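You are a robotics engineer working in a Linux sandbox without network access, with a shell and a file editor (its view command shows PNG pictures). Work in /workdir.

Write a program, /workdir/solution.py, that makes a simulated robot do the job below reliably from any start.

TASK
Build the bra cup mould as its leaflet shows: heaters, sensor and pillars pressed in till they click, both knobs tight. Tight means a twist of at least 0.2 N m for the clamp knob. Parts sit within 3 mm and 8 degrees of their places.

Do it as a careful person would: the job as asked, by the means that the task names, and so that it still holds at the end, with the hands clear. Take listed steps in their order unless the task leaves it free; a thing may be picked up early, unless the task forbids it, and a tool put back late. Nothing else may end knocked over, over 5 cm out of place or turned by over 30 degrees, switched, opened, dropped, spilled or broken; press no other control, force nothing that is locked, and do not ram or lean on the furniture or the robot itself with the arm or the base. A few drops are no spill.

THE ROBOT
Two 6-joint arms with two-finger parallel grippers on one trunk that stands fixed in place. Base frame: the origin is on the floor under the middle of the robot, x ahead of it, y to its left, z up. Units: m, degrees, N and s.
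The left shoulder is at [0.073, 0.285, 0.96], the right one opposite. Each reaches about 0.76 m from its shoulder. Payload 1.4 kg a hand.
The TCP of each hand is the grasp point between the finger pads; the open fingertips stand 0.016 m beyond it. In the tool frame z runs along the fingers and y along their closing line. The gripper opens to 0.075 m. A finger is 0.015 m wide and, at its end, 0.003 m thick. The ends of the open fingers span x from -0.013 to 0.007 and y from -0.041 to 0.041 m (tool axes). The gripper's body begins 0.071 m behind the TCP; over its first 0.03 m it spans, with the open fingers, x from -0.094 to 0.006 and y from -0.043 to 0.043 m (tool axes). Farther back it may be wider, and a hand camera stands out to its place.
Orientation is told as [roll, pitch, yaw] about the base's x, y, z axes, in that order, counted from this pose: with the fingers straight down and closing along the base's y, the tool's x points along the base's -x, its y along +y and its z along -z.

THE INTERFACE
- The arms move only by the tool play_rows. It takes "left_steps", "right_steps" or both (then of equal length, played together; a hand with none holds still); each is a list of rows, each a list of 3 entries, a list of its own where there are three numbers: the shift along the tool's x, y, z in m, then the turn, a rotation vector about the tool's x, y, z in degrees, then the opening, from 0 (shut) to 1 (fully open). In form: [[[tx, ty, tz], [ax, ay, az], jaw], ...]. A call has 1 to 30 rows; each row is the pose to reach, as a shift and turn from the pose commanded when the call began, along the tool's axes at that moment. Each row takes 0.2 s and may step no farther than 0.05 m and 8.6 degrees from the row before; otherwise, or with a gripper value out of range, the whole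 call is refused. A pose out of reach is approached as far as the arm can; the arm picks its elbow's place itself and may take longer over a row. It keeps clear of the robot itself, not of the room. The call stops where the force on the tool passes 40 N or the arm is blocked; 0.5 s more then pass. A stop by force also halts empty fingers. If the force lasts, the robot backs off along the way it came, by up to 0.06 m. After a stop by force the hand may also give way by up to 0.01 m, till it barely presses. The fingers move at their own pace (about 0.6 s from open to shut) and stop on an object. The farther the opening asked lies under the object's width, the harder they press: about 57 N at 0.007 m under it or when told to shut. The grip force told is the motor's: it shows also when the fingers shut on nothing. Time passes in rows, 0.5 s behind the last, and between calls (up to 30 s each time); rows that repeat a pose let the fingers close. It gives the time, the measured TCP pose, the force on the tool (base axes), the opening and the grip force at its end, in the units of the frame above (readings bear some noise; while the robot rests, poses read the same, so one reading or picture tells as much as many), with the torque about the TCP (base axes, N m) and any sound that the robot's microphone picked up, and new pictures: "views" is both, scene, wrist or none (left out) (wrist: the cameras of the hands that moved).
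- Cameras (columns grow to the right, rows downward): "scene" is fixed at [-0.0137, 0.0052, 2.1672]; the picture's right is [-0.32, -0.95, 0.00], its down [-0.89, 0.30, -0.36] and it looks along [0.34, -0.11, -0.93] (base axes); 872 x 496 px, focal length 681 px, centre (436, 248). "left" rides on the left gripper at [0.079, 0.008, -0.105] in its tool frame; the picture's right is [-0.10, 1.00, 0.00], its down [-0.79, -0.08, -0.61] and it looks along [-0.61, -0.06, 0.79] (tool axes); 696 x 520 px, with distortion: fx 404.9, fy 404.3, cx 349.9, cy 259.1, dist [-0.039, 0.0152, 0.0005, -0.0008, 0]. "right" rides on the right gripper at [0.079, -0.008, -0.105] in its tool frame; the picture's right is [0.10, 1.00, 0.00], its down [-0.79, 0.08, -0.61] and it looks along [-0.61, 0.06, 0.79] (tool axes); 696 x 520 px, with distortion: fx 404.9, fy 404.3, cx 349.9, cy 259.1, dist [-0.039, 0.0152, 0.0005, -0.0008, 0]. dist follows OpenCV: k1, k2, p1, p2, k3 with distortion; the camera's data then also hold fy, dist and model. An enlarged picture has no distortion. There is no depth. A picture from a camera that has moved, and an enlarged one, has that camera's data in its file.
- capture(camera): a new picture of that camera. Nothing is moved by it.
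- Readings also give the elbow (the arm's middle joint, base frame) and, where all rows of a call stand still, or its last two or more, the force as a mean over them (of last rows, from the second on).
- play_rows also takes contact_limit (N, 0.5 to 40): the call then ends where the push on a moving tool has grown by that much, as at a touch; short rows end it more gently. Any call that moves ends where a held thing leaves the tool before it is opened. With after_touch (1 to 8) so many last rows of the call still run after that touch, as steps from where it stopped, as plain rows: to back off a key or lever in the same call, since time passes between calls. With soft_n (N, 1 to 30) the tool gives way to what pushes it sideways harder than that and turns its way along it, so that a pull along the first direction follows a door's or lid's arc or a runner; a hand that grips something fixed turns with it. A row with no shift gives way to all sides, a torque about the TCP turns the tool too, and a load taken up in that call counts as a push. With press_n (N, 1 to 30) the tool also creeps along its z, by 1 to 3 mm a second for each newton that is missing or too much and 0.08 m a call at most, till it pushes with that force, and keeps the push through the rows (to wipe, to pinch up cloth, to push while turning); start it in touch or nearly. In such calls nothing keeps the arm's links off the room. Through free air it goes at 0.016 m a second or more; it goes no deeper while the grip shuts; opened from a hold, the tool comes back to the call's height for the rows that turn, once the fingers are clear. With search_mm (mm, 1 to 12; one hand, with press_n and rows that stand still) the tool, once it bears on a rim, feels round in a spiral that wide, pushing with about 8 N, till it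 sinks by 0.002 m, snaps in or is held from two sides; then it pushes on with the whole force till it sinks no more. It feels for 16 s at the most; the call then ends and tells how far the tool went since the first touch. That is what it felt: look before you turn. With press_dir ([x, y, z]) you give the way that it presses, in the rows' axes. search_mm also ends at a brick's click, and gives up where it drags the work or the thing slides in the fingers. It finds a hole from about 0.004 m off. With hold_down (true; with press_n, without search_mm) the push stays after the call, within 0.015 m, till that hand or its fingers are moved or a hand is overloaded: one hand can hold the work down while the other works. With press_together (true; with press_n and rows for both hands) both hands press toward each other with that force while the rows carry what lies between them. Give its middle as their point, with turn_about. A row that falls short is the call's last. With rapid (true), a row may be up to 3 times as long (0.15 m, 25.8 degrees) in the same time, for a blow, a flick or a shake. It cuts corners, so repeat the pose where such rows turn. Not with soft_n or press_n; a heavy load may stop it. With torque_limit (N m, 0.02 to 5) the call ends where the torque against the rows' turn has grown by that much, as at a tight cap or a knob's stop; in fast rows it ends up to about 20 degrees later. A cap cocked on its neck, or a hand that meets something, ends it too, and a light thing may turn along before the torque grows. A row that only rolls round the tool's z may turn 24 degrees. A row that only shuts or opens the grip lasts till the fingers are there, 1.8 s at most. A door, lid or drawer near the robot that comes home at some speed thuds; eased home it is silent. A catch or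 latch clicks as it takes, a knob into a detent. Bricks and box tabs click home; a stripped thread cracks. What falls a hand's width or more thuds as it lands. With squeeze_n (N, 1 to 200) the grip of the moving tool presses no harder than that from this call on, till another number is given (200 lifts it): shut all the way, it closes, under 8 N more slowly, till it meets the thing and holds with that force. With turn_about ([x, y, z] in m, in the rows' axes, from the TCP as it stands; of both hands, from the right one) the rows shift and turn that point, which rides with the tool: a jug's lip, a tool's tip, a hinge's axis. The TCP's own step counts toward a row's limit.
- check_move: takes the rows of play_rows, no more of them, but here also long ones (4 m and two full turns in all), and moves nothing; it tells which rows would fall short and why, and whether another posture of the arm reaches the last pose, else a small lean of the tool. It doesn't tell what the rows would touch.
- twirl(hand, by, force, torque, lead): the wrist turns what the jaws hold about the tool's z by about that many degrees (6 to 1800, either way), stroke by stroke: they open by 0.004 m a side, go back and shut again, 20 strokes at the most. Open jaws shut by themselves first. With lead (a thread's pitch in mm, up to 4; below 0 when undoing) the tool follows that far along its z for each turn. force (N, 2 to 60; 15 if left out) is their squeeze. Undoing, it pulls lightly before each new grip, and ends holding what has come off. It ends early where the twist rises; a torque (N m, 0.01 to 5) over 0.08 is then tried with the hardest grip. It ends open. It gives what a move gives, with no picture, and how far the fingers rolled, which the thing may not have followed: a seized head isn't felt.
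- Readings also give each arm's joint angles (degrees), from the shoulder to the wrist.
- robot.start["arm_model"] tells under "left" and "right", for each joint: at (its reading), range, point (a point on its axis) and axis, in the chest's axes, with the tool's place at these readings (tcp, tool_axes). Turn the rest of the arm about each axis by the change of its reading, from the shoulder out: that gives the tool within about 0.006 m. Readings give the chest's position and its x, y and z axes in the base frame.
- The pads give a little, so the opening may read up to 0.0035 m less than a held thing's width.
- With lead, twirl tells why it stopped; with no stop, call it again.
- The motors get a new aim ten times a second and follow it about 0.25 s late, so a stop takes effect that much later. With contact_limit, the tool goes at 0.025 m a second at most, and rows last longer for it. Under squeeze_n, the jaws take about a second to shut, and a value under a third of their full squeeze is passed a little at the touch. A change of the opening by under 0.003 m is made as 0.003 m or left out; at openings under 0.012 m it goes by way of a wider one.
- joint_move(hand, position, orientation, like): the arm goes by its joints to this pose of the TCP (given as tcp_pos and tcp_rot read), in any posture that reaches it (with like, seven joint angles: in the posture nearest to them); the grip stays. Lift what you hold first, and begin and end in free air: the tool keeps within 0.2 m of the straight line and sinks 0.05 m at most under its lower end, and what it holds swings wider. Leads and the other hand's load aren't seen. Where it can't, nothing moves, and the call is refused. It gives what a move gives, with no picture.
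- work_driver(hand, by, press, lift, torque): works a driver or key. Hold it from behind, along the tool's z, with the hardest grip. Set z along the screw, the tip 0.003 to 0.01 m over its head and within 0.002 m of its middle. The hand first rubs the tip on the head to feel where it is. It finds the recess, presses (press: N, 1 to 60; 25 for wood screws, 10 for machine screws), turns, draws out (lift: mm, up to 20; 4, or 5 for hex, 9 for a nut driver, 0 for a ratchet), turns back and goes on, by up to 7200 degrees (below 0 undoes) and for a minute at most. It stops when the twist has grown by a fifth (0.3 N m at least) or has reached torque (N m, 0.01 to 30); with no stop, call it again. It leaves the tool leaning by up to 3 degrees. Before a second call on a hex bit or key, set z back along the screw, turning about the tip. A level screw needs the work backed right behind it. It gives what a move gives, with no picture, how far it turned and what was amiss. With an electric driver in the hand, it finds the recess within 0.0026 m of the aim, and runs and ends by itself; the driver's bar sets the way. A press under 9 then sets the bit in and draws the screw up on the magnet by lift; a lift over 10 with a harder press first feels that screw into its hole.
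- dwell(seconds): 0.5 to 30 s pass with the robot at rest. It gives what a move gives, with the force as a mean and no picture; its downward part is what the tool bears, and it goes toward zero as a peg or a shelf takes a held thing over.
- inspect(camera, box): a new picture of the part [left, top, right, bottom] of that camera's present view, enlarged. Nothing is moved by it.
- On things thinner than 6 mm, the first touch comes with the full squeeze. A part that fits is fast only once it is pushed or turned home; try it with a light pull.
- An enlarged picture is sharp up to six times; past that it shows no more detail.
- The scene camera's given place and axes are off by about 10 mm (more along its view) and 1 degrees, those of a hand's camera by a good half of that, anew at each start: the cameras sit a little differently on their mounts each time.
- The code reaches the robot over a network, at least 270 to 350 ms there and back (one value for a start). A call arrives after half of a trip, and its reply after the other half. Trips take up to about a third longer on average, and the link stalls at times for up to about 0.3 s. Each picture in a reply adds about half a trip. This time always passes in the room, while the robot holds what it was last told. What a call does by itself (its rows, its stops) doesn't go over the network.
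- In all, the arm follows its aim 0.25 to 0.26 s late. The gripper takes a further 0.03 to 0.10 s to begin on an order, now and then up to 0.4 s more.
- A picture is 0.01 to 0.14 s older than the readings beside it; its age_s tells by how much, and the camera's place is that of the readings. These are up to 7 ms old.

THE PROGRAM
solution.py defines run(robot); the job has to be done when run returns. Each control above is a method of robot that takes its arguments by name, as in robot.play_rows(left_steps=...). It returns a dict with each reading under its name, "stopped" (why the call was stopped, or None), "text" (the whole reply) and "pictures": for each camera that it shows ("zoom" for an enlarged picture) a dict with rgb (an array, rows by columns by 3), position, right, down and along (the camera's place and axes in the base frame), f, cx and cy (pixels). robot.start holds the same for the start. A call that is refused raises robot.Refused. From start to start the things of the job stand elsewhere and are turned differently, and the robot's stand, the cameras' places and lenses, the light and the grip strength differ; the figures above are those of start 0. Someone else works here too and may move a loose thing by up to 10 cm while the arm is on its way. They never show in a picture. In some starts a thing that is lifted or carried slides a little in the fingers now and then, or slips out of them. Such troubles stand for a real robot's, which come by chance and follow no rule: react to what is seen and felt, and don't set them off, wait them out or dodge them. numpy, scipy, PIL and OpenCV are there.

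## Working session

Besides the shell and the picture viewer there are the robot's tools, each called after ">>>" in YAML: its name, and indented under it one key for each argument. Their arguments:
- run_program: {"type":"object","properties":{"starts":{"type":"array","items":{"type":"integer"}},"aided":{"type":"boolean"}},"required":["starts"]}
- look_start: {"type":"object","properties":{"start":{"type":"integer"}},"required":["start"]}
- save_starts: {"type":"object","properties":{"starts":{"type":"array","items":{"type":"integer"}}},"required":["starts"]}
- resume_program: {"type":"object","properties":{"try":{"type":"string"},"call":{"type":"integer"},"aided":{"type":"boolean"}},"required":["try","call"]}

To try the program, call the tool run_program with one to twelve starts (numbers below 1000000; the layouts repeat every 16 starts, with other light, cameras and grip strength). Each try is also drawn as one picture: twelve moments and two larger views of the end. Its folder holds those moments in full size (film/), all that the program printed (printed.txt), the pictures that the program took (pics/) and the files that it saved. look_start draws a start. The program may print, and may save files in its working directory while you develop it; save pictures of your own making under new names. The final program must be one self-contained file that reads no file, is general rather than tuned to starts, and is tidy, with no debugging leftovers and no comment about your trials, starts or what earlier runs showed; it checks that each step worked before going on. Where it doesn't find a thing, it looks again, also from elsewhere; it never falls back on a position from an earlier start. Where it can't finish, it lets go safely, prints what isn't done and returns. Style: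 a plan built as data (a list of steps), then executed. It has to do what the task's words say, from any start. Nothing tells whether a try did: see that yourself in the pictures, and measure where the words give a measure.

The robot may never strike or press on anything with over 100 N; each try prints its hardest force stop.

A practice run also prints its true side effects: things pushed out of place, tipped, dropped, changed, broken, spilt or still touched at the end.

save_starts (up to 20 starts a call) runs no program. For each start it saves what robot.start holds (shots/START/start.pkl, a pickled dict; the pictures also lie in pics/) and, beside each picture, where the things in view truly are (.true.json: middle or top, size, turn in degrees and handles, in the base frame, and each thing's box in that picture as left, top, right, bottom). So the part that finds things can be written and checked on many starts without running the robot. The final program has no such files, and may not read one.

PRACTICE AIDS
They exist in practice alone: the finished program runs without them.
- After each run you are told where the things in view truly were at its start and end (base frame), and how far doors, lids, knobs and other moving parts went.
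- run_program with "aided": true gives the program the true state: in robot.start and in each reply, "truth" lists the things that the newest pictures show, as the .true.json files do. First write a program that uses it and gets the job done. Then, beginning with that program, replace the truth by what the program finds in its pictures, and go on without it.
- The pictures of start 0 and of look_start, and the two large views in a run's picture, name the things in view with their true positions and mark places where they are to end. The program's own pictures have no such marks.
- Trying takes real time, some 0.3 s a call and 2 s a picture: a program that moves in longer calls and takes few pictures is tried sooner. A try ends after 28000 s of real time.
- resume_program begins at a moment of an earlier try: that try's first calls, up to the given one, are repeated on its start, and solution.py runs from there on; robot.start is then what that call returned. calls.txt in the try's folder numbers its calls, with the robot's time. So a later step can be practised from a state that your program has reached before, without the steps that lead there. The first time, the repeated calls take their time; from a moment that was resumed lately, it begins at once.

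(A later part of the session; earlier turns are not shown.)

```bash
cd /workdir; cat dev/src/60_bench.py
```

```text
# ------------------------------------------------------------------ the bench


class Bench:
    """What is known of the work table, and how the arms move over it and look at it."""

    def __init__(self, robot):
        self.arms = [Arm(robot, side) for side in ("right", "left")]
        self.mould = self.table = None
        self.front = -0.2
        self.leaflet = Solids()
        self.unknown = box((0.22, 1.2), (-1.0, 0.7), (TABLE, 0.85))
        self.things = []
        self.spots = self.bare = self.rack_home = None
        self.table_tones = {arm.side: [] for arm in self.arms}
        self.last_pictures = {}
        self.chance = np.random.default_rng(0)
        self.setbacks, self.troubled = 0, False

    def loose(self, kind):
        return [thing for thing in self.things if thing.kind is kind and not thing.done]

    def fitted(self, kind):
        return sum(thing.kind is kind and thing.done for thing in self.things)

    @contextlib.contextmanager
    def supposing(self, without=(), more=()):
        """For a while, take it that some things are gone and others are there."""
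        things = self.things
        self.things = [thing for thing in things if thing not in without] + list(more)
        try:
            yield
        finally:
            self.things = things

    def guests(self, host):
        return [thing for thing in self.things if thing.host is host]

    def solids(self, without=()):
        """Everything on the table."""
        return sum((thing.solids for thing in self.things if thing not in without and not self.holder(thing)), self.leaflet)

    def holder(self, thing):
        return next((arm for arm in self.arms if arm.held is thing), None)

    def other(self, arm):
        return self.arms[arm is self.arms[0]]

    def nearest_arm(self, point):
        """The arm to look at a point with: a near one, and rather the one that is at work."""
        return min(self.arms, key=lambda arm: np.linalg.norm(point - arm.base[:3, 3]) + 0.12 * self.folded(arm))

    def folded(self, arm):
        return np.abs(arm.joints - arm.rest).max() < 8 * DEG

    def obstacles(self, arm, without=()):
        """All but the table top that this arm has to keep off."""
        edge = min(0.18, self.table[0, 3] + self.front - 0.05) if self.mould else 0.18
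        platform = box((-0.2, edge), (-0.47, 0.47), (0.835, 0.9))
        solids = TRUNK + platform + berth(self.other(arm), self.other(arm).rest) + self.unknown + self.solids(without)
        return solids + NEIGHBOURS.at(self.table) if self.mould else solids

    def on_table(self, points, margin=0.0):
        x, y, _ = apply(inverse(self.table), points).T
        return (x > self.front + margin) & (x < self.front + TABLE_DEPTH - margin) & (y > margin - 0.68) & (y < 0.51 - margin)

    def set_pose(self, thing, T):
        """Note a thing's pose; what sits in it goes along."""
        for guest in self.guests(thing):
            guest.pose = T @ inverse(thing.pose) @ guest.pose
        thing.pose = T

    def shape_of(self, host):
        shape = host.kind.shape
        for guest in self.guests(host):
            shape = shape.plus(guest.kind.shape, (inverse(host.pose) @ guest.pose)[:3, 3])
        return shape

    # ---- moving

    def travel(self, arm, goals, opening=None):
        """Take an arm through free air to the first of some postures that it can get to."""
        self.fold(self.other(arm))
        self.steer(arm, goals, arm.opening if opening is None else opening)

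    def fold(self, arm):
        if not self.folded(arm):
            self.steer(arm, [arm.rest], arm.opening)

    def back_off(self, arm, opening):
        """Where an empty hand, or its fingers on their way to an opening, would be close to something, draw it away."""
        solids, present = self.obstacles(arm), hand_balls(arm, arm.opening)
        sweep = np.vstack([present, hand_balls(arm, (arm.opening + opening) / 2), hand_balls(arm, opening)])
        if clearance(arm, arm.joints[None], solids, sweep)[0] < 0.01 or lowest(arm, arm.joints, sweep) < TABLE + 0.015:
            ends = [raised(arm.tool @ shift(z=-back * MM), up * MM) for back, up in ((0, 50), (30, 30), (55, 0), (15, 15))]
            paths = [path for end in ends if arm.room(path := arm.solve(between(arm.tool, end, 5))).min() > 0]
            merits = [np.sum(np.minimum(clearance(arm, path, solids, sweep), 0.01) + 3 * np.minimum(clearance(arm, path, solids, present), 0.004))
                      for path in paths]
            if paths:
                with contextlib.suppress(Trouble):
                    arm.follow(paths[np.argmax(merits)])

    def steer(self, arm, goals, opening):
        if abs(opening - arm.opening) > 5 * MM:
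            self.back_off(arm, opening)
        balls, other = laden_balls(arm, max(arm.width, opening)), self.other(arm)
        solids = self.obstacles(arm) + (Solids() if self.folded(other) else berth(other, other.joints))
        for goal in goals[:6]:
            if arm.lost:
                arm.resync()
            path = route(arm, arm.joints, goal, solids, balls, self.chance)
            if path is not None:
                arm.opening = opening
                try:
                    return arm.follow(path)
                except Trouble:
                    if arm.held:
                        raise
        raise Trouble(f"the {arm.side} arm finds no free way")

    def views_of(self, arm, point, nearest):
        """Postures from which the camera looks down at a point, from about as near as told."""
        for farther in (0.0, 0.05, 0.1, 0.2):
            q = viewpoints(arm, [point], (nearest, nearest + 0.04 + farther), (0, 45 + 100 * farther), self.obstacles(arm), self.chance)
            if len(q) > 20:
                break
        return q

    def view(self, arm, thing, nearest, whim=0.0, like=None):
        """A picture of a thing from a steep and free place, in a posture like the present or a given one, but for a whim."""
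        q = self.views_of(arm, thing.middle, nearest)
        like = (arm.joints if like is None else like) + whim * self.chance.normal(size=6)
        cameras = arm.base @ forward(q) @ arm.mount
        others = self.solids([thing, thing.host, *self.guests(thing)])
        hidden = np.mean([others.hide(cameras[:, :3, 3], point, -3 * MM)
                          for point in apply(thing.pose, np.outer([0.2, 0.8], thing.kind.length * Z))], 0)
        self.travel(arm, q[np.argsort(np.linalg.norm(q - like, axis=1) + 2 * cameras[:, 2, 2] + 3 * hidden)], FULL_OPENING)
        return self.look(arm)

    def look(self, arm):
        picture = arm.look().cover(hand_solids(arm.width).at(arm.tool))
        keep(picture, f"p{arm.robot.n}")  # dev
        return picture

    def watch(self, arm, host, point, others=None):
        """An enlarged picture, set right by a host, of a point where an arm works; the resting arm takes it, if it can."""
        watcher = self.other(arm)
        wide = self.last_pictures[watcher.side].at(watcher.tool @ watcher.mount)
        middle, size = wide.project(point), np.array(wide.rgb.shape[1::-1])
        if not (self.folded(watcher) and wide.sees(middle) and np.linalg.norm(point - wide.eye) < 1.0):
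            return []
        half = size * np.clip(0.1 / np.linalg.norm(point - wide.eye), 0.1, 0.2)
        middle = np.clip(middle, half, size - half)
        screen = arm_solids(arm, arm.joints, hand_solids(arm.width)) + hand_solids(watcher.width).at(watcher.tool)
        picture = watcher.zoom(np.r_[middle - half, middle + half]).cover(screen)
        keep(picture, f"p{arm.robot.n}")  # dev
        return self.set_right(picture, host, held_solids(arm) + (others or Solids()))

    def set_right(self, picture, host, others):
        """The picture with its camera placed so that a host shows where it is known to be; none, where it does not show."""
        shape, others = self.shape_of(host), self.solids([host] + self.guests(host)) + others
        offsets = np.stack(grid(*[np.arange(-20, 21, 2) * MM] * 2, [0.0]), 1) @ picture.place[:3, :3].T
        guess = search_outline([picture], shape, host.pose[None], offsets, 1.5 * MM, 1)[0][1]
        fit = fit_outline([picture], shape, guess, freedom([3, 3, 3], [0.4, 0.4, 0.8]), 3 * MM, others)
        log("watch", host.kind.name, round(fit.support, 2), fit.count, mm(difference(fit.pose, host.pose)))  # dev
        if fit.support < 0.4 or fit.count < 60:
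            return []
        return [picture.at(host.pose @ inverse(fit.pose) @ picture.place).cover(picture.screen)]

    # ---- calibrating on the plate

    def see_plate(self, picture, slack):
        """The plate's pose as its holes show in this picture, or None."""
        holes = np.multiply(PLATE_HOLES, MM)
        T, matched = match_holes(picture, holes, PLATE_TOP, slack, self.mould.pose if self.mould else None)
        if len(matched) < 5:
            return None
        points = np.c_[holes[list(matched), :2], np.zeros(len(matched))]
        pixels, twists = np.array(list(matched.values())), freedom([30] * 3, [5] * 3)
        amounts = least_squares(lambda a: np.r_[(picture.project(apply(moved(T, twists @ a), points)) - pixels).ravel(), a],
                                np.zeros(6), loss="soft_l1").x
        fit = fit_outline([picture], PLATE.shape, moved(T, twists @ amounts), freedom([5] * 3, [1.5] * 3), 3 * MM)
        return fit.pose if fit.support > 0.55 else None

    def find_plate(self, arm):
        for x, y in ((0.52, -0.07), (0.45, -0.2), (0.62, -0.1), (0.45, 0.05)) * 2:
            q = viewpoints(arm, [(x, y, PLATE_TOP)], (0.38, 0.44), (15, 45), self.obstacles(arm), self.chance)
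            if len(q):
                self.travel(arm, q[np.abs(q - arm.joints).sum(1).argsort()])
                picture = self.look(arm)
                T = self.see_plate(picture, 0.2)
                if T is not None:
                    self.mould = Thing(PLATE, flat(T, PLATE_TOP), sure=True, done=True)
                    self.things.append(self.mould)
                    arm.calibrate(self.mould.pose @ inverse(T) @ picture.place)
                    self.centre_on(arm)
                    return
        raise Trouble("the plate is not in sight")

    def centre_on(self, arm):
        """Shift and turn the world frame so that this arm's base lies where the robot tells it."""
        change = flat(arm.given_base) @ inverse(flat(arm.base @ rot("z", arm.errors[6])))
        self.mould.pose = change @ self.mould.pose
        arm.views = [(joints, change @ place) for joints, place in arm.views]
        arm.calibrate(arm.views.pop()[1])
        self.table, self.leaflet = self.mould.pose, WIDE_LEAFLET.at(self.mould.pose)

    def calibrate(self, arm, count=9):
        """Look at the plate from postures that differ much and fit the arm's errors; give the pictures."""
        taken, pictures = [arm.joints], []
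        for attempt in range(2 * count):
            q = self.views_of(arm, self.mould.middle, 0.36 - 0.035 * min(len(arm.views), 3))
            novelty = np.linalg.norm((q[:, None] - taken) * [2, 1, 1, 1, 1, 0.5], axis=2).min(1)
            steep = -(arm.base @ forward(q) @ arm.mount)[:, 2, 2]
            self.travel(arm, q[np.argsort(-novelty if arm.views else 0.3 * np.abs(q[:, 4]) - steep - attempt * novelty)])
            taken.append(arm.joints)
            picture = self.look(arm)
            T = self.see_plate(picture, 0.2 if len(arm.views) < 3 else 0.06)
            log(arm.side, attempt, None if T is None else mm(difference(T, self.mould.pose)))  # dev
            if T is not None:
                arm.calibrate(self.mould.pose @ inverse(T) @ picture.place)
                pictures.append(picture)
                if arm is self.arms[0]:
                    self.centre_on(arm)
            if len(arm.views) >= count:
                break
        if len(pictures) < 5:
            raise Trouble(f"the {arm.side} camera does not make out the plate")
        self.last_pictures[arm.side] = pictures[-1]
        arm.rest = watching_posture(arm, self.mould.middle + 0.02 * Z)
        return [p.at(place).cover(p.screen.at(place @ inverse(p.place)))
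                for p, (_, place) in zip(pictures, arm.views[-len(pictures):])]

    def find_leaflet(self, pictures):
        """Place the leaflet, and by it the table's edges."""
        offsets = np.stack(grid(np.arange(-0.05, 0.051, 0.004), np.arange(-0.08, 0.081, 0.005), [0.0]), 1)
        plate = flat(self.mould.pose, TABLE)
        guesses = search_outline(pictures, LEAFLET, plate @ shift(0.148) @ rot("z", np.arange(-10, 11) * DEG), offsets, 3 * MM, 3)
        fit = max((fit_outline(pictures, LEAFLET, T, freedom([3, 3, 1], [0.1, 1, 0.7]), 4 * MM) for _, T in guesses),
                  key=lambda fit: fit.support)
        log("leaflet", fit.support, fit.count, mm(difference(fit.pose, self.mould.pose)))  # dev
        if fit.support > 0.4:
            self.leaflet = LEAFLET.solids.at(flat(fit.pose, TABLE))
        self.front = (inverse(plate) @ fit.pose)[0, 3] - LEAFLET_SETBACK
        spots = np.stack(grid(np.arange(0.1, 1.1, 0.015), np.arange(-1.0, 0.7, 0.015), [TABLE]), 1)
        self.spots = spots[self.on_table(spots, -0.03) & (self.leaflet.distance(spots) > 0.005)]
        self.bare = np.zeros(len(self.spots))

    # ---- finding the parts

    def sight(self, picture, eye, axes):
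        """How well a camera like this picture's would show each spot of the table from a place."""
        rays = self.spots + 0.015 * Z - eye
        length = np.linalg.norm(rays, axis=1)
        pixels = picture.project(picture.eye + rays @ axes @ picture.place[:3, :3].T)
        return (picture.sees(pixels) * picture.sample(picture.open_view, pixels[None])[0]
                * np.clip((-rays[:, 2] / length - 0.35) / 0.35, 0, 1) * np.clip((0.6 - length) / 0.17, 0, 1))

    def scan(self, need, least):
        """Pictures from the places that show most of the spots that need a look."""
        need = need * (self.solids().distance(self.spots + 0.01 * Z) > 0)
        arm = min(self.arms, key=self.folded)
        for _ in range(24):
            options = []
            for hand in (arm, self.other(arm)) if need.max() > 0.3 else ():
                q = viewpoints(hand, self.spots[need > 0.3], (0.3, 0.45), (0, 48), self.obstacles(hand), self.chance)
                for joints, camera in zip(q, hand.base @ forward(q) @ hand.mount):
                    gain = np.minimum(need, self.sight(self.last_pictures[hand.side], camera[:3, 3], camera[:3, :3])).sum()
                    options.append((gain / (1 + 0.08 * np.abs(joints - hand.joints).sum() + 0.6 * (hand is not arm)), hand, joints))
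            if not options or max(option[0] for option in options) < least:
                return
            options.sort(key=lambda option: -option[0])
            arm = options[0][1]
            self.travel(arm, [joints for _, hand, joints in options if hand is arm], FULL_OPENING)
            picture = self.look(arm)
            shown = self.sight(picture, picture.eye, picture.place[:3, :3])
            hidden = self.solids().hide(self.spots + 0.01 * Z, picture.eye)
            need = np.maximum(0, need - shown * np.where(hidden, 0.4, 1.0))
            self.note_table(picture, arm, (shown > 0) & ~hidden)
            yield picture

    def note_table(self, picture, arm, shown):
        """Learn the table's colour, and which of its spots are bare."""
        cells = self.spots[:, None] + np.stack(grid([-5, 0, 5], [-5, 0, 5], [0]), 1) * MM
        tones = picture.sample(picture.tone, picture.project(cells))
        self.table_tones[arm.side].append(tones[shown & self.on_table(self.spots, 0.02) & (np.ptp(tones[:, 4], axis=1) < 0.35), 4])
        known = np.concatenate(self.table_tones[arm.side])
        if len(known):
            arm.table_tone[:] = np.median(known, 0)
        hue = np.sort(np.ptp(tones - arm.table_tone, axis=2), 1)[:, -3]
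        self.bare += shown * np.where(hue < 0.12, 1.0, -1.0)

    def note(self, thing, fit, others):
        """Note a sighted thing, unless it fits badly, lies in something or is known better already."""
        hull = np.r_[skin(thing.solids), [thing.middle]]
        twins = [twin for twin in self.things if twin.kind is thing.kind
                 and (twin.solids.distance(hull).min() < -1.5 * MM or np.linalg.norm(twin.middle - thing.middle) < 0.7 * thing.kind.size)]
        if (fit.support > 0.55 and fit.count > 20 and (thing.host or np.mean(others.distance(hull) < -3 * MM) < 0.02)
                and all(twin.merit < fit.merit and not twin.sure for twin in twins)):
            self.things = [other for other in self.things if other not in twins] + [thing]

    def detect(self, picture, kind, level=TABLE):
        """Note the things of a kind that a picture shows on a level."""
        others = self.solids(self.loose(kind) + (self.loose(DIE_RACK) if kind is DIE else self.loose(DIE) * (kind is DIE_RACK)))
        points = seeds(picture, kind, level)
        points = points[self.on_table(points, -0.04) & (others.distance(points) > 2 * MM)]
        points = points[~others.hide(points, picture.eye)]
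        if level > TABLE:
            points = points[others.distance(points * [1, 1, 0] + level * Z) < 2 * MM]
        for fit in sightings(picture, kind, level, points[:24] if kind.tint and kind is not DIE else points, others):
            thing = Thing(kind, rested(kind, fit.pose) if kind.small else fit.pose, fit.merit)
            if self.on_table(thing.middle[None], -0.015)[0] and (fit.colour > 0.4 or not kind.patch):
                self.note(thing, fit, others)

    def detect_seated(self, picture, kind):
        """Note the things of a kind that a picture shows in seats that were taken to be free."""
        for host in [host for host in self.things if (host.kind, kind) in SEATS]:
            for seat in self.seats(host, kind):
                others = self.solids()
                fit = fit_thing([picture], kind, raised(seat.pose, 1.5 * MM), freedom([1.5, 1.5, 3], [2, 2, 0.5]), 4 * MM, others)
                if fit.colour > 0.4 or not kind.patch:
                    self.note(Thing(kind, seat.pose, fit.merit, host, placed=host is self.mould and self.chance.random() < 0.7), fit, others)

    def surroundings(self, thing):
        """What may hide a thing in a picture."""
        return self.solids([thing] + (self.loose(DIE_RACK) if thing.kind is DIE else []))

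    def place_host(self, host, picture, others=None):
        """Correct the pose of the plate or a rack by a picture; tell whether it shows there."""
        fit = fit_outline([picture], self.shape_of(host), host.pose, freedom([3, 3, 1.5], [0.2, 0.2, 0.8]), 6 * MM,
                          self.solids([host] + self.guests(host)) + (others or Solids()))
        log("host", host.kind.name, round(fit.support, 2), fit.count, mm(difference(fit.pose, host.pose)))  # dev
        if fit.support > 0.45:
            self.set_pose(host, fit.pose)
        return fit.support > 0.45

    def locate(self, host):
        """Find the plate or a rack anew after it has moved."""
        arm, shape = self.nearest_arm(host.middle), self.shape_of(host)
        others = self.solids([host] + self.guests(host))
        offsets = np.stack(grid(*[np.arange(-0.114, 0.115, 0.006)] * 2, [0.0]), 1)
        poses = flat(host.pose, TABLE + host.kind.rests[0][0] * MM) @ rot("z", np.arange(-42, 43, 3) * DEG)
        for attempt in range(4):
            picture = self.view(arm, host, 0.3 + 0.02 * attempt, attempt)
            fits = [fit_outline([picture], shape, T, slack_of(host.kind), 7 * MM, others)
                    for _, T in search_outline([picture], shape, poses, offsets, 4 * MM, 5)]
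            fit = max(fits, key=lambda fit: fit.merit)
            log("locate", host.kind.name, round(fit.support, 2), fit.count, mm(difference(fit.pose, host.pose)))  # dev
            if fit.support > 0.7 - 0.05 * attempt and fit.count > 80:
                host.lost = False
                return self.set_pose(host, fit.pose)
        raise Trouble(f"the {host.kind.name} is not in sight")

    def recheck(self, thing, pictures):
        """Correct a thing's pose by close pictures; tell whether the last one shows it there."""
        kind, others, picture = thing.kind, self.surroundings(thing), pictures[-1]
        if thing.host:
            if not self.place_host(thing.host, picture) and len(pictures) == 1 and thing.host is not self.mould:
                thing.host.lost = True
                raise Trouble(f"the {thing.host.kind.name} is not where it was")
            fit = fit_thing([picture], kind, thing.pose, freedom([1.5, 1.5, 2 if kind in SNAPS else 0.5], [0.5] * 3), 3 * MM, others)
        else:
            fit = refit(pictures, kind, thing.pose, others)
            level = min((TABLE, PLATE_TOP, FRAME_TOP), key=lambda level: abs(skin(thing.solids)[:, 2].min() - level)) if kind.small else TABLE
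            for guess in sightings(picture, kind, level, thing.middle[None], others)[:3] if kind.round else ():
                rival = refit(pictures, kind, guess.pose, others, tries=1)
                if rival.merit > 1.15 * fit.merit:
                    fit = rival
        last = fit_thing([picture], kind, fit.pose, 0.5 * slack_of(kind), 3 * MM, others)
        log("recheck", kind.name, round(fit.support, 2), round(last.support, 2), last.count, round(last.colour, 2), mm(difference(fit.pose, thing.pose)))  # dev
        shows = last.support > (0.4 if len(pictures) == 1 else 0.2)
        if shows:
            thing.sure, thing.pose = True, rested(kind, fit.pose) if kind.small and not thing.host else fit.pose
        return shows

    def missing(self, kind):
        return kind.count - sum(thing.kind is kind and thing.sure for thing in self.things)

    def sift(self, kind, trust, ghosts):
        """Keep the best sighted things of a kind; those with less merit than is trusted have to show from near too."""
        for thing in sorted([thing for thing in self.loose(kind) if not thing.sure], key=lambda thing: -thing.merit):
            if self.missing(kind) > 0 and sum(np.linalg.norm(thing.middle - ghost) < 0.01 for ghost in ghosts) < 2:
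                thing.sure = thing.merit > trust or self.recheck(thing, [self.view(self.nearest_arm(thing.middle), thing, 0.17 + kind.size, 0.3)])
                log("sift", kind.name, round(thing.merit, 2), thing.sure, (thing.middle / MM).round())  # dev
            if not thing.sure:
                ghosts.append(thing.middle)
                self.things.remove(thing)

    def survey(self):
        """Look over the whole table, and again for what is missing."""
        pictures = list(self.scan(np.ones(len(self.spots)), 6))
        for kind in (RACK, FRAME, DIE, DIE_RACK, SPRING, KNOB, SENSOR, HEATER):
            for picture in pictures if self.missing(kind) > 0 else ():
                self.detect(picture, kind)
            for thing in self.loose(kind) if not kind.round else ():
                thing.pose = refit(pictures, kind, thing.pose, self.solids(self.loose(kind))).pose
            self.sift(kind, PLAIN, [])
            if kind is DIE_RACK:
                self.unknown = Solids()
            else:
                self.search(kind)
            for rack in self.loose(RACK) if self.rack_home is None else ():
                self.rack_home = rack.pose
                self.things += [Thing(PILLAR, seat.pose, host=rack, sure=True) for seat in self.seats(rack, PILLAR)]
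        log("survey", len(pictures), [(t.kind.name, round(t.merit, 2), (t.middle / MM).round()) for t in self.things])  # dev

    def search(self, kind, near=None):
        """Look for the missing things of a kind: first round a place, if one is given, then all over."""
        distance = np.linalg.norm(self.spots[:, :2] - near[:2], axis=1) if near is not None else np.full(len(self.spots), np.inf)
        ghosts = []
        for need, least in ((distance < 0.15, 2), (distance >= 0, 8), (distance < 0.25, 2)):
            for picture in self.scan(1.0 * need, least) if self.missing(kind) > 0 else ():
                self.detect_seated(picture, kind)
                for level in (TABLE, PLATE_TOP, FRAME_TOP)[:2 + self.fitted(FRAME) if kind in PARTS else 1]:
                    self.detect(picture, kind, level)
                self.sift(kind, np.inf, ghosts)
                if self.missing(kind) <= 0:
                    return

    def seats(self, host, kind):
        """The host's seats for a kind that are still free."""
        places, height, depth = SEATS[host.kind, kind]
        seats = [Place(shift(x * MM, y * MM, height * MM), depth * MM, host) for x, y in places]
        taken = [guest for guest in self.guests(host) if guest.kind is kind or host is not self.mould]
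        return [seat for seat in seats if all(np.linalg.norm((guest.pose - seat.pose)[:2, 3]) > 0.01 for guest in taken)]
```

```bash
cd /workdir; cat dev/src/85_knobs.py dev/src/90_plan.py; cat dev/exp20.py dev/devtail.py dev/explib.py dev/build.py
```

```text
# ------------------------------------------------------------------ turning the knobs

PITCH = 1.25 * MM
NOTCH = 7.5 * DEG  # the turn of one row
TWIST = 0.4  # the twist at which a knob is tight for sure, in N m


def swing(bench, arm, knob, grasp):
    """The tool's poses, seen from a knob, through which a grasp has room to turn it clockwise."""
    tools = rot("z", -np.arange(0, 4 * np.pi, NOTCH)) @ grasp.pose
    q = arm.solve(flat(knob.pose, FRAME_TOP) @ tools)
    balls = hand_balls(arm, grasp.opening)
    free = arm.room(q) > 3 * DEG
    free[free] = clearance(arm, q[free], bench.obstacles(arm, [knob]), balls[balls[:, 2] < -0.01]) > 3 * MM
    runs = np.split(np.arange(len(q)), np.flatnonzero(np.diff(free)) + 1)
    return tools[max((run for run in runs if free[run[0]]), key=len, default=[])]


def plan_strokes(bench, knob):
    """The arm and grasp that turn a knob best, and the tool's poses of one stroke."""
    options = []
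    for arm, grasp in itertools.product(bench.arms, KNOB.grasps):
        tools = swing(bench, arm, knob, grasp)
        tools = tools[max(0, len(tools) - 20) // 2:][:20]
        if len(tools) > 3:
            cost = room_costs(bench, arm, knob, grasp, knob.pose @ tools[None, len(tools) // 2], 0.0)[0]
            options.append((cost + grasp.cost + 50 / len(tools) + bench.chance.uniform(0, 0.3 + 0.3 * bench.setbacks), arm, grasp, tools))
    if not options or not np.isfinite(min(option[0] for option in options)):
        raise Trouble("no hand has room to turn the knob")
    return min(options, key=lambda option: option[0])[1:]


def knob_gap(bench, arm, knob):
    """Look how far a knob still is over the frame."""
    pictures = [bench.look(arm)]
    bench.place_host(bench.mould, pictures[0])
    pictures += bench.watch(arm, bench.mould, knob.middle)
    twists, others = freedom([0.7, 0.7, 2], [0.1] * 3), bench.solids([knob, bench.mould])
    fit = max((fit_outline(pictures, KNOB.shape, raised(knob.pose, height * MM), twists, 2 * MM, others) for height in (0, -3, 3)),
              key=lambda fit: fit.support)
    known, seen = ((inverse(bench.mould.pose) @ T)[2, 3] - (FRAME_TOP - PLATE_TOP) for T in (knob.pose, fit.pose))
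    gap = max(seen, 0.0) if fit.support > 0.45 else known
    log("knob", round(fit.support, 2), len(pictures), round(known / MM, 1), round(seen / MM, 1))  # dev
    knob.pose = raised(knob.pose, gap - known)
    return gap


def tighten(bench, knob):
    """Turn a knob stroke by stroke till it is down and has resisted two short strokes in a row; tell whether it did.

    A long stroke ends where the twist rises. A short one is not stopped, so that its twist can be read.
    """
    arm, grasp, tools = plan_strokes(bench, knob)
    at = middle = len(tools) // 2
    arm.grasp = grasp
    bench.travel(arm, [arm.reach(knob.pose @ tools[at] @ BACK)], grasp.opening)
    gap = knob_gap(bench, arm, knob)
    resisted = int(gap < 2.5 * MM)
    arm.line(knob.pose @ tools[at], 0.008)
    for stroke in range(20 + int(18 * np.pi / NOTCH / len(tools))):
        notches = middle + np.array([-2, -1, 0, 1, 1, 1]) if resisted else np.arange(len(tools))
        back = np.linspace(at, notches[0], abs(at - notches[0]) + 1).round().astype(int)
        arm.follow(arm.reach(knob.pose @ tools[np.r_[back, notches[0]]]), learn=False, opening=grasp.opening)
        limit = {} if resisted else {"torque_limit": 1.5 * TWIST}
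        free = arm.push(knob.pose @ tools[notches], 2, opening=0.0, squeeze_n=200, **limit)
        twist, held = arm.reply[arm.side + "_torque"][2], abs(arm.width - grasp.width) < 7 * MM
        at = angle_between(arm.tool[:3, 1], (knob.pose @ tools)[:, :3, 1]).argmin()
        log("stroke", stroke, arm.side, notches[0], at, notches[-1], free, arm.width, twist, arm.heard, mm(difference(arm.tool, knob.pose @ tools[at])))  # dev
        if not held:
            raise Trouble("the fingers have lost the knob")
        advance = np.clip(gap, 0, max(at - notches[0], 0) * NOTCH / (2 * np.pi) * PITCH)
        knob.pose, gap = raised(knob.pose, -advance), gap - advance
        resisted = resisted + 1 if twist > TWIST or not (free or resisted) else 0
        if resisted > 2 or stroke % 7 == 6:
            gap = knob_gap(bench, arm, knob)
        if resisted > 2 and gap < 2.5 * MM:
            knob.done = True
            break
        if resisted > 5:
            break
    withdraw(bench, arm)
    return knob.done
# ------------------------------------------------------------------ the job


def get_ready(bench):
    """Find the plate, and by it learn each arm's errors and where the leaflet and the table stand."""
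    for arm in bench.arms[::-1]:
        arm.resync()
        bench.fold(arm)
    if not bench.mould:
        bench.find_plate(bench.arms[0])
    bench.find_leaflet([picture for arm in bench.arms for picture in bench.calibrate(arm)])


def candidates(bench, kind):
    """The parts of a kind that may be taken next: one that is on the plate, or else all. A missing one is looked for."""
    if not bench.loose(kind):
        bench.search(kind, bench.mould.middle)
    things = sorted(bench.loose(kind), key=lambda thing: thing.host is not bench.mould)
    if not things:
        raise Trouble(f"no {kind.name} is in sight")
    astray = [thing for thing in things if np.all(np.abs(apply(inverse(bench.mould.pose), thing.middle[None])[0, :2]) < [0.08, 0.138])]
    return astray[:1] or things


def seat_choices(bench, things):
    """The seats of the mould that are left for one of these things: the farthest alone, then all."""
    with bench.supposing(things):
        seats = bench.seats(bench.mould, things[0].kind)
    seats.sort(key=lambda seat: -np.linalg.norm((seat.pose - bench.arms[0].base)[:2, 3]))
    return [seats[:1], seats][:len(seats)]


def shows_seated(bench, thing, picture):
    """Whether a picture shows a part in its seat."""
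    with bench.supposing([thing]):
        seat = inverse(bench.mould.pose) @ thing.pose
        bench.place_host(bench.mould, picture, thing.solids)
    thing.pose, kind, others = bench.mould.pose @ seat, thing.kind, bench.solids([thing])
    if kind is SPRING:
        log("sits", "spring", colour_share([picture], kind, thing.pose, others))  # dev
        return colour_share([picture], kind, thing.pose, others) > 0.4
    twists = freedom([1, 1, 4], [1, 1, 0.1]) if kind.small else freedom([2, 2, 3], [3, 3, 1])
    fit = fit_thing([picture], kind, thing.pose, twists, 5 * MM, others)
    off = (fit.pose - thing.pose)[:3, :] @ [0, 0, kind.length / 2, 1]
    tilt = angle_between(fit.pose[:3, 2], thing.pose[:3, 2])
    log("sits", kind.name, round(fit.support, 2), fit.count, (off / MM).round(1), round(tilt / DEG, 1))  # dev
    return (fit.support > 0.5 and fit.count > 12 and np.linalg.norm(off[:2]) < 3 * MM and off[2] < (7 if kind.small else 3) * MM
            and tilt < (2 if kind is FRAME else 5) * DEG)


def sits_well(bench, thing):
    """Look whether a part sits in its seat: from where the hand is, then from elsewhere."""
    arm = bench.nearest_arm(thing.middle)
    for attempt in range(4):
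        near = not attempt and not bench.folded(arm) and thing.kind is not FRAME
        picture = bench.look(arm) if near else bench.view(arm, thing, 0.14 + thing.kind.size + 0.03 * attempt, attempt / 2)
        if shows_seated(bench, thing, picture):
            return True
    return False


def fit_part(bench, kind, count):
    """Fit parts of a kind to the mould till so many are done."""
    while bench.fitted(kind) < count:
        thing = next((thing for thing in bench.loose(kind) if thing.placed), None)
        if not thing:
            things = candidates(bench, kind)
            thing = move(bench, things, lambda: seat_choices(bench, things))
        if thing.done:
            continue
        if not sits_well(bench, thing):
            thing.lost = True
            raise Trouble(f"the {kind.name} is not in its seat")
        thing.done = press_home(bench, thing) if kind in SNAPS else tighten(bench, thing) if kind is KNOB else True
        if not thing.done:
            thing.placed = kind is KNOB or bench.chance.random() < 0.6
            raise Trouble(f"the {kind.name} is not home")
    if count == kind.count:
        bench.things = [thing for thing in bench.things if thing not in bench.loose(kind)]


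def free_hands(bench):
    """Leave both hands empty and clear of the work."""
    for arm in bench.arms:
        if holds(arm):
            set_down(bench, arm)
        elif arm.held:
            arm.held.pose, arm.held.lost, arm.held = flat(held_pose(arm), TABLE), True, None
        withdraw(bench, arm)


def recover(bench):
    """After a trouble, free the hands and look for what has gone astray."""
    free_hands(bench)
    for thing in [thing for thing in bench.things if thing.lost]:
        if thing.kind not in PARTS:
            bench.locate(thing)
            continue
        bench.things.remove(thing)
        bench.search(thing.kind, thing.middle)
    bench.troubled = False


def fold_arms(bench):
    for arm in bench.arms:
        bench.fold(arm)


@dataclass
class Step:
    name: str
    action: callable
    arguments: tuple = ()
    tries: int = 10
    vital: bool = True


PLAN = [Step("find the plate", get_ready, tries=3),
        Step("find the parts", Bench.survey, tries=3),
        Step("fetch the parts that lie out of the way", fetch_strays, tries=8, vital=False),
        *(Step(f"fit {kind.name} {number} of {kind.count}", fit_part, (kind, number))
          for kind in PARTS for number in range(1, kind.count + 1)),
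        Step("take the hands clear", fold_arms)]


def attempt(bench, step):
    """Do a step, and try again after a trouble; tell whether it was done."""
    for number in range(step.tries):
        bench.setbacks = number
        try:
            if bench.troubled:
                recover(bench)
            step.action(bench, *step.arguments)
            return True
        except (Trouble, ValueError, IndexError) as trouble:
            bench.troubled = True
            print(f"{step.name}: {trouble}")
            note_trouble(bench, step, trouble)  # dev
    return not step.vital


def run(robot):
    bench = Bench(robot)
    for number, step in enumerate(PLAN):
        if not attempt(bench, step):
            for ending in (free_hands, fold_arms):
                with contextlib.suppress(Trouble):
                    ending(bench)
            print("Not done:", ", ".join(step.name for step in PLAN[number:]))
            return
    print("The mould is built.")
def run(robot):
    watchdog(5400)
    tap = Tap(robot)
    go(Bench(tap), tap)
# ---- development aids (never in the final program)
import pickle, os, time, sys, traceback
np.set_printoptions(precision=2, suppress=True, linewidth=200)
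def watchdog(seconds):
    import threading, signal
    def bark():
        time.sleep(seconds); print('WATCHDOG', flush=True); os.kill(os.getpid(), signal.SIGINT); time.sleep(10); os._exit(3)
    threading.Thread(target=bark, daemon=True).start()
class Tap:
    """counts and logs calls"""
    def __init__(s, robot, n=0):
        s.robot, s.n, s.start, s.Refused = robot, n, robot.start, robot.Refused
        s.truth = robot.start.get('truth'); s.f = open('log.txt', 'a'); s.t0=time.time()
    def __getattr__(s, name):
        def call(**k):
            r = getattr(s.robot, name)(**k); s.n += 1
            if r.get('truth'): s.truth = r['truth']
            if r.get('truth') and r.get('pictures'):
                with open('truth.pkl', 'ab') as f: pickle.dump((s.n, r['truth']), f)
            h = k.get('hand') or ('left' if 'left_steps' in k else 'right')
            if 'time' in r:
                extra = ' | '.join(l for l in r['text'].split('\n') if not l.startswith(('left_', 'right_', 'chest', 'time', 'stops so far', 'truth')) and 'joints allow a turn' not in l)[:400]
                s.f.write(f"   #{s.n} t{r['time']} {name} {h[0]} n{len(k.get(h+'_steps',[]))} p{r[h+'_tcp_pos']} F{r[h+'_wrist_force']} w{r[h+'_width']} g{r[h+'_grasp_force']} {extra}\n")
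            else: s.f.write(f"   #{s.n} {name} {k}\n")
            s.f.flush()
            return r
        return call
def log(*a):
    with open('log.txt', 'a') as f: print(*a, file=f)
def mm(twist): return (np.asarray(twist) / np.repeat([MM, DEG], 3)).round(1)
class _P(pickle.Pickler):
    def persistent_id(s, o):
        if isinstance(o, Tap): return 'robot'
        if isinstance(o, type) and globals().get(o.__name__) is o and o.__module__==__name__: return 'g:' + o.__name__
        if type(o).__name__ == 'Kind': return 'g:' + next(k for k, v in globals().items() if v is o)
def dump(obj, name):
    with open(name, 'wb') as f: _P(f).dump(obj)
def undump(name, robot=None):
    class U(pickle.Unpickler):
        def persistent_load(s, i): return robot if i == 'robot' else globals()[i[2:]]
    return U(open(name, 'rb')).load()
def checkpoint(bench, tap):
    dump(bench, f'cp{tap.n}.pkl'); log('CHECKPOINT', tap.n)
def keep(picture, name):
    dump((cv2.imencode('.jpg', picture.rgb, [1, 96])[1], picture.f, picture.centre, picture.place, picture.screen, picture.table_tone), name + '.pic')
def unkeep(name):
    j, f, c, place, screen, *tone = undump(name)
    return Picture(cv2.imdecode(j, 1), f, c, place, *tone).cover(screen)
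def overlay(picture, items, name, scale=1, crop=None):
    im = cv2.resize(picture.rgb, None, fx=scale, fy=scale, interpolation=cv2.INTER_CUBIC); allp=[]
    for shape, T in items:
        px = shape.trace(picture, T)[1]; allp.append(px)
        for u in px: cv2.circle(im, tuple(int(v) for v in ((u + 0.5) * scale - 0.5) * 8), 4, (0, 255, 0), -1, cv2.LINE_AA, 3)
    if crop:
        c=np.concatenate(allp); c=((c.min(0)+c.max(0))/2*scale).astype(int); a=np.maximum(c-crop,0); im=im[a[1]:a[1]+2*crop,a[0]:a[0]+2*crop]
    cv2.imwrite(name, im[..., ::-1])

cv2.setNumThreads(1)
def rss():
    import resource
    return resource.getrusage(resource.RUSAGE_SELF).ru_maxrss // 1024
def profiled(f):
    def g(robot):
        import cProfile, pstats
        p = cProfile.Profile(time.process_time)
        try: return p.runcall(f, robot)
        finally: pstats.Stats(p, stream=open('prof.txt', 'w')).sort_stats('cumtime').print_stats(45)
    return g

def upgrade(B):
    for a in B.arms:
        if not hasattr(a, 'rest'):
            a.rest = watching_posture(a, B.mould.middle); a.origin = None
            a.table_tone = np.median(B.table_tones[a.side], 0) if len(B.table_tones[a.side]) else np.zeros(3)
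            B.table_tones[a.side] = [np.reshape(B.table_tones[a.side], (-1, 3))]
    if not hasattr(B, 'setbacks'):
        B.setbacks, B.troubled = 0, False
        for t in B.things: t.sure = t.done or t.merit > 1.05
    return B
def light_dump(B, name):
    keep_ = B.last_pictures, B.table_tones, B.spots, B.bare
    B.last_pictures = B.table_tones = B.spots = B.bare = None
    try: dump(B, name)
    finally: B.last_pictures, B.table_tones, B.spots, B.bare = keep_
def note_aim(B, arm, place):
    B.aim = arm, place; light_dump(B, f'aim{arm.robot.n}.pkl'); del B.aim

def note_trouble(B, step, e):
    tap = B.arms[0].robot
    log('TROUBLE', tap.n, step.name, ':', e, '@', '>'.join(f.name for f in traceback.extract_tb(e.__traceback__)[1:])); dump(B, f'end{tap.n}.pkl')
    if not isinstance(e, Trouble):
        log('CRASH', traceback.format_exc())
        if STOP_ON_CRASH: print('CRASH', traceback.format_exc()[-300:]); raise SystemExit
    B.troubles = getattr(B, 'troubles', 0) + 1
    if B.troubles > MAX_TROUBLES: print('TOO MANY'); raise SystemExit
MAX_TROUBLES = 20
STOP_ON_CRASH = True
def go(B, tap, first=0, last=99, tries=7):
    skip = None
    for step in PLAN[first:last]:
        if step.action is fit_part and (B.fitted(step.arguments[0]) >= step.arguments[1] or step.arguments[0] is skip): continue
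        log('STEP', step.name, tap.n, 'cpu', round(time.process_time()), 'wall', round(time.time() - tap.t0), 'MB', rss_now(), rss())
        try: ok = attempt(B, replace(step, tries=min(step.tries, tries)))
        except Exception:
            log('CRASH', traceback.format_exc()); print('CRASH', traceback.format_exc()[-300:]); dump(B, f'end{tap.n}.pkl'); ok = False
            if STOP_ON_CRASH: return False
        if not ok:
            print('FAILED', step.name); log('FAILED', step.name)
            if step.action is not fit_part and step.action is not fetch_strays: return False
            skip = step.arguments[0] if step.arguments else None
            try: recover(B)
            except Exception: log('NO RECOVERY', traceback.format_exc()[-400:])
        checkpoint(B, tap)
    print('END', tap.n, 'cpu', round(time.process_time()), 'MB', rss()); return True
def resume(robot, n, run):
    tap = Tap(robot, n); B = upgrade(undump(f'/workdir/runs/{run}/cp{n}.pkl', tap)); return tap, B, B.arms[0], B.arms[1]
import sys,glob
parts=[open(f).read().strip('\n') for f in sorted(glob.glob('/workdir/dev/src/*.py'))]
text='\n\n\n'.join(parts)+'\n'
open('/workdir/dev/core.py','w').write(text)
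if len(sys.argv)>1: text+='\n\n'+open('/workdir/dev/devtail.py').read()+'\n\n'+open(sys.argv[1]).read()
open('/workdir/solution.py','w').write(text)
print(len(text.splitlines()),'lines')
```

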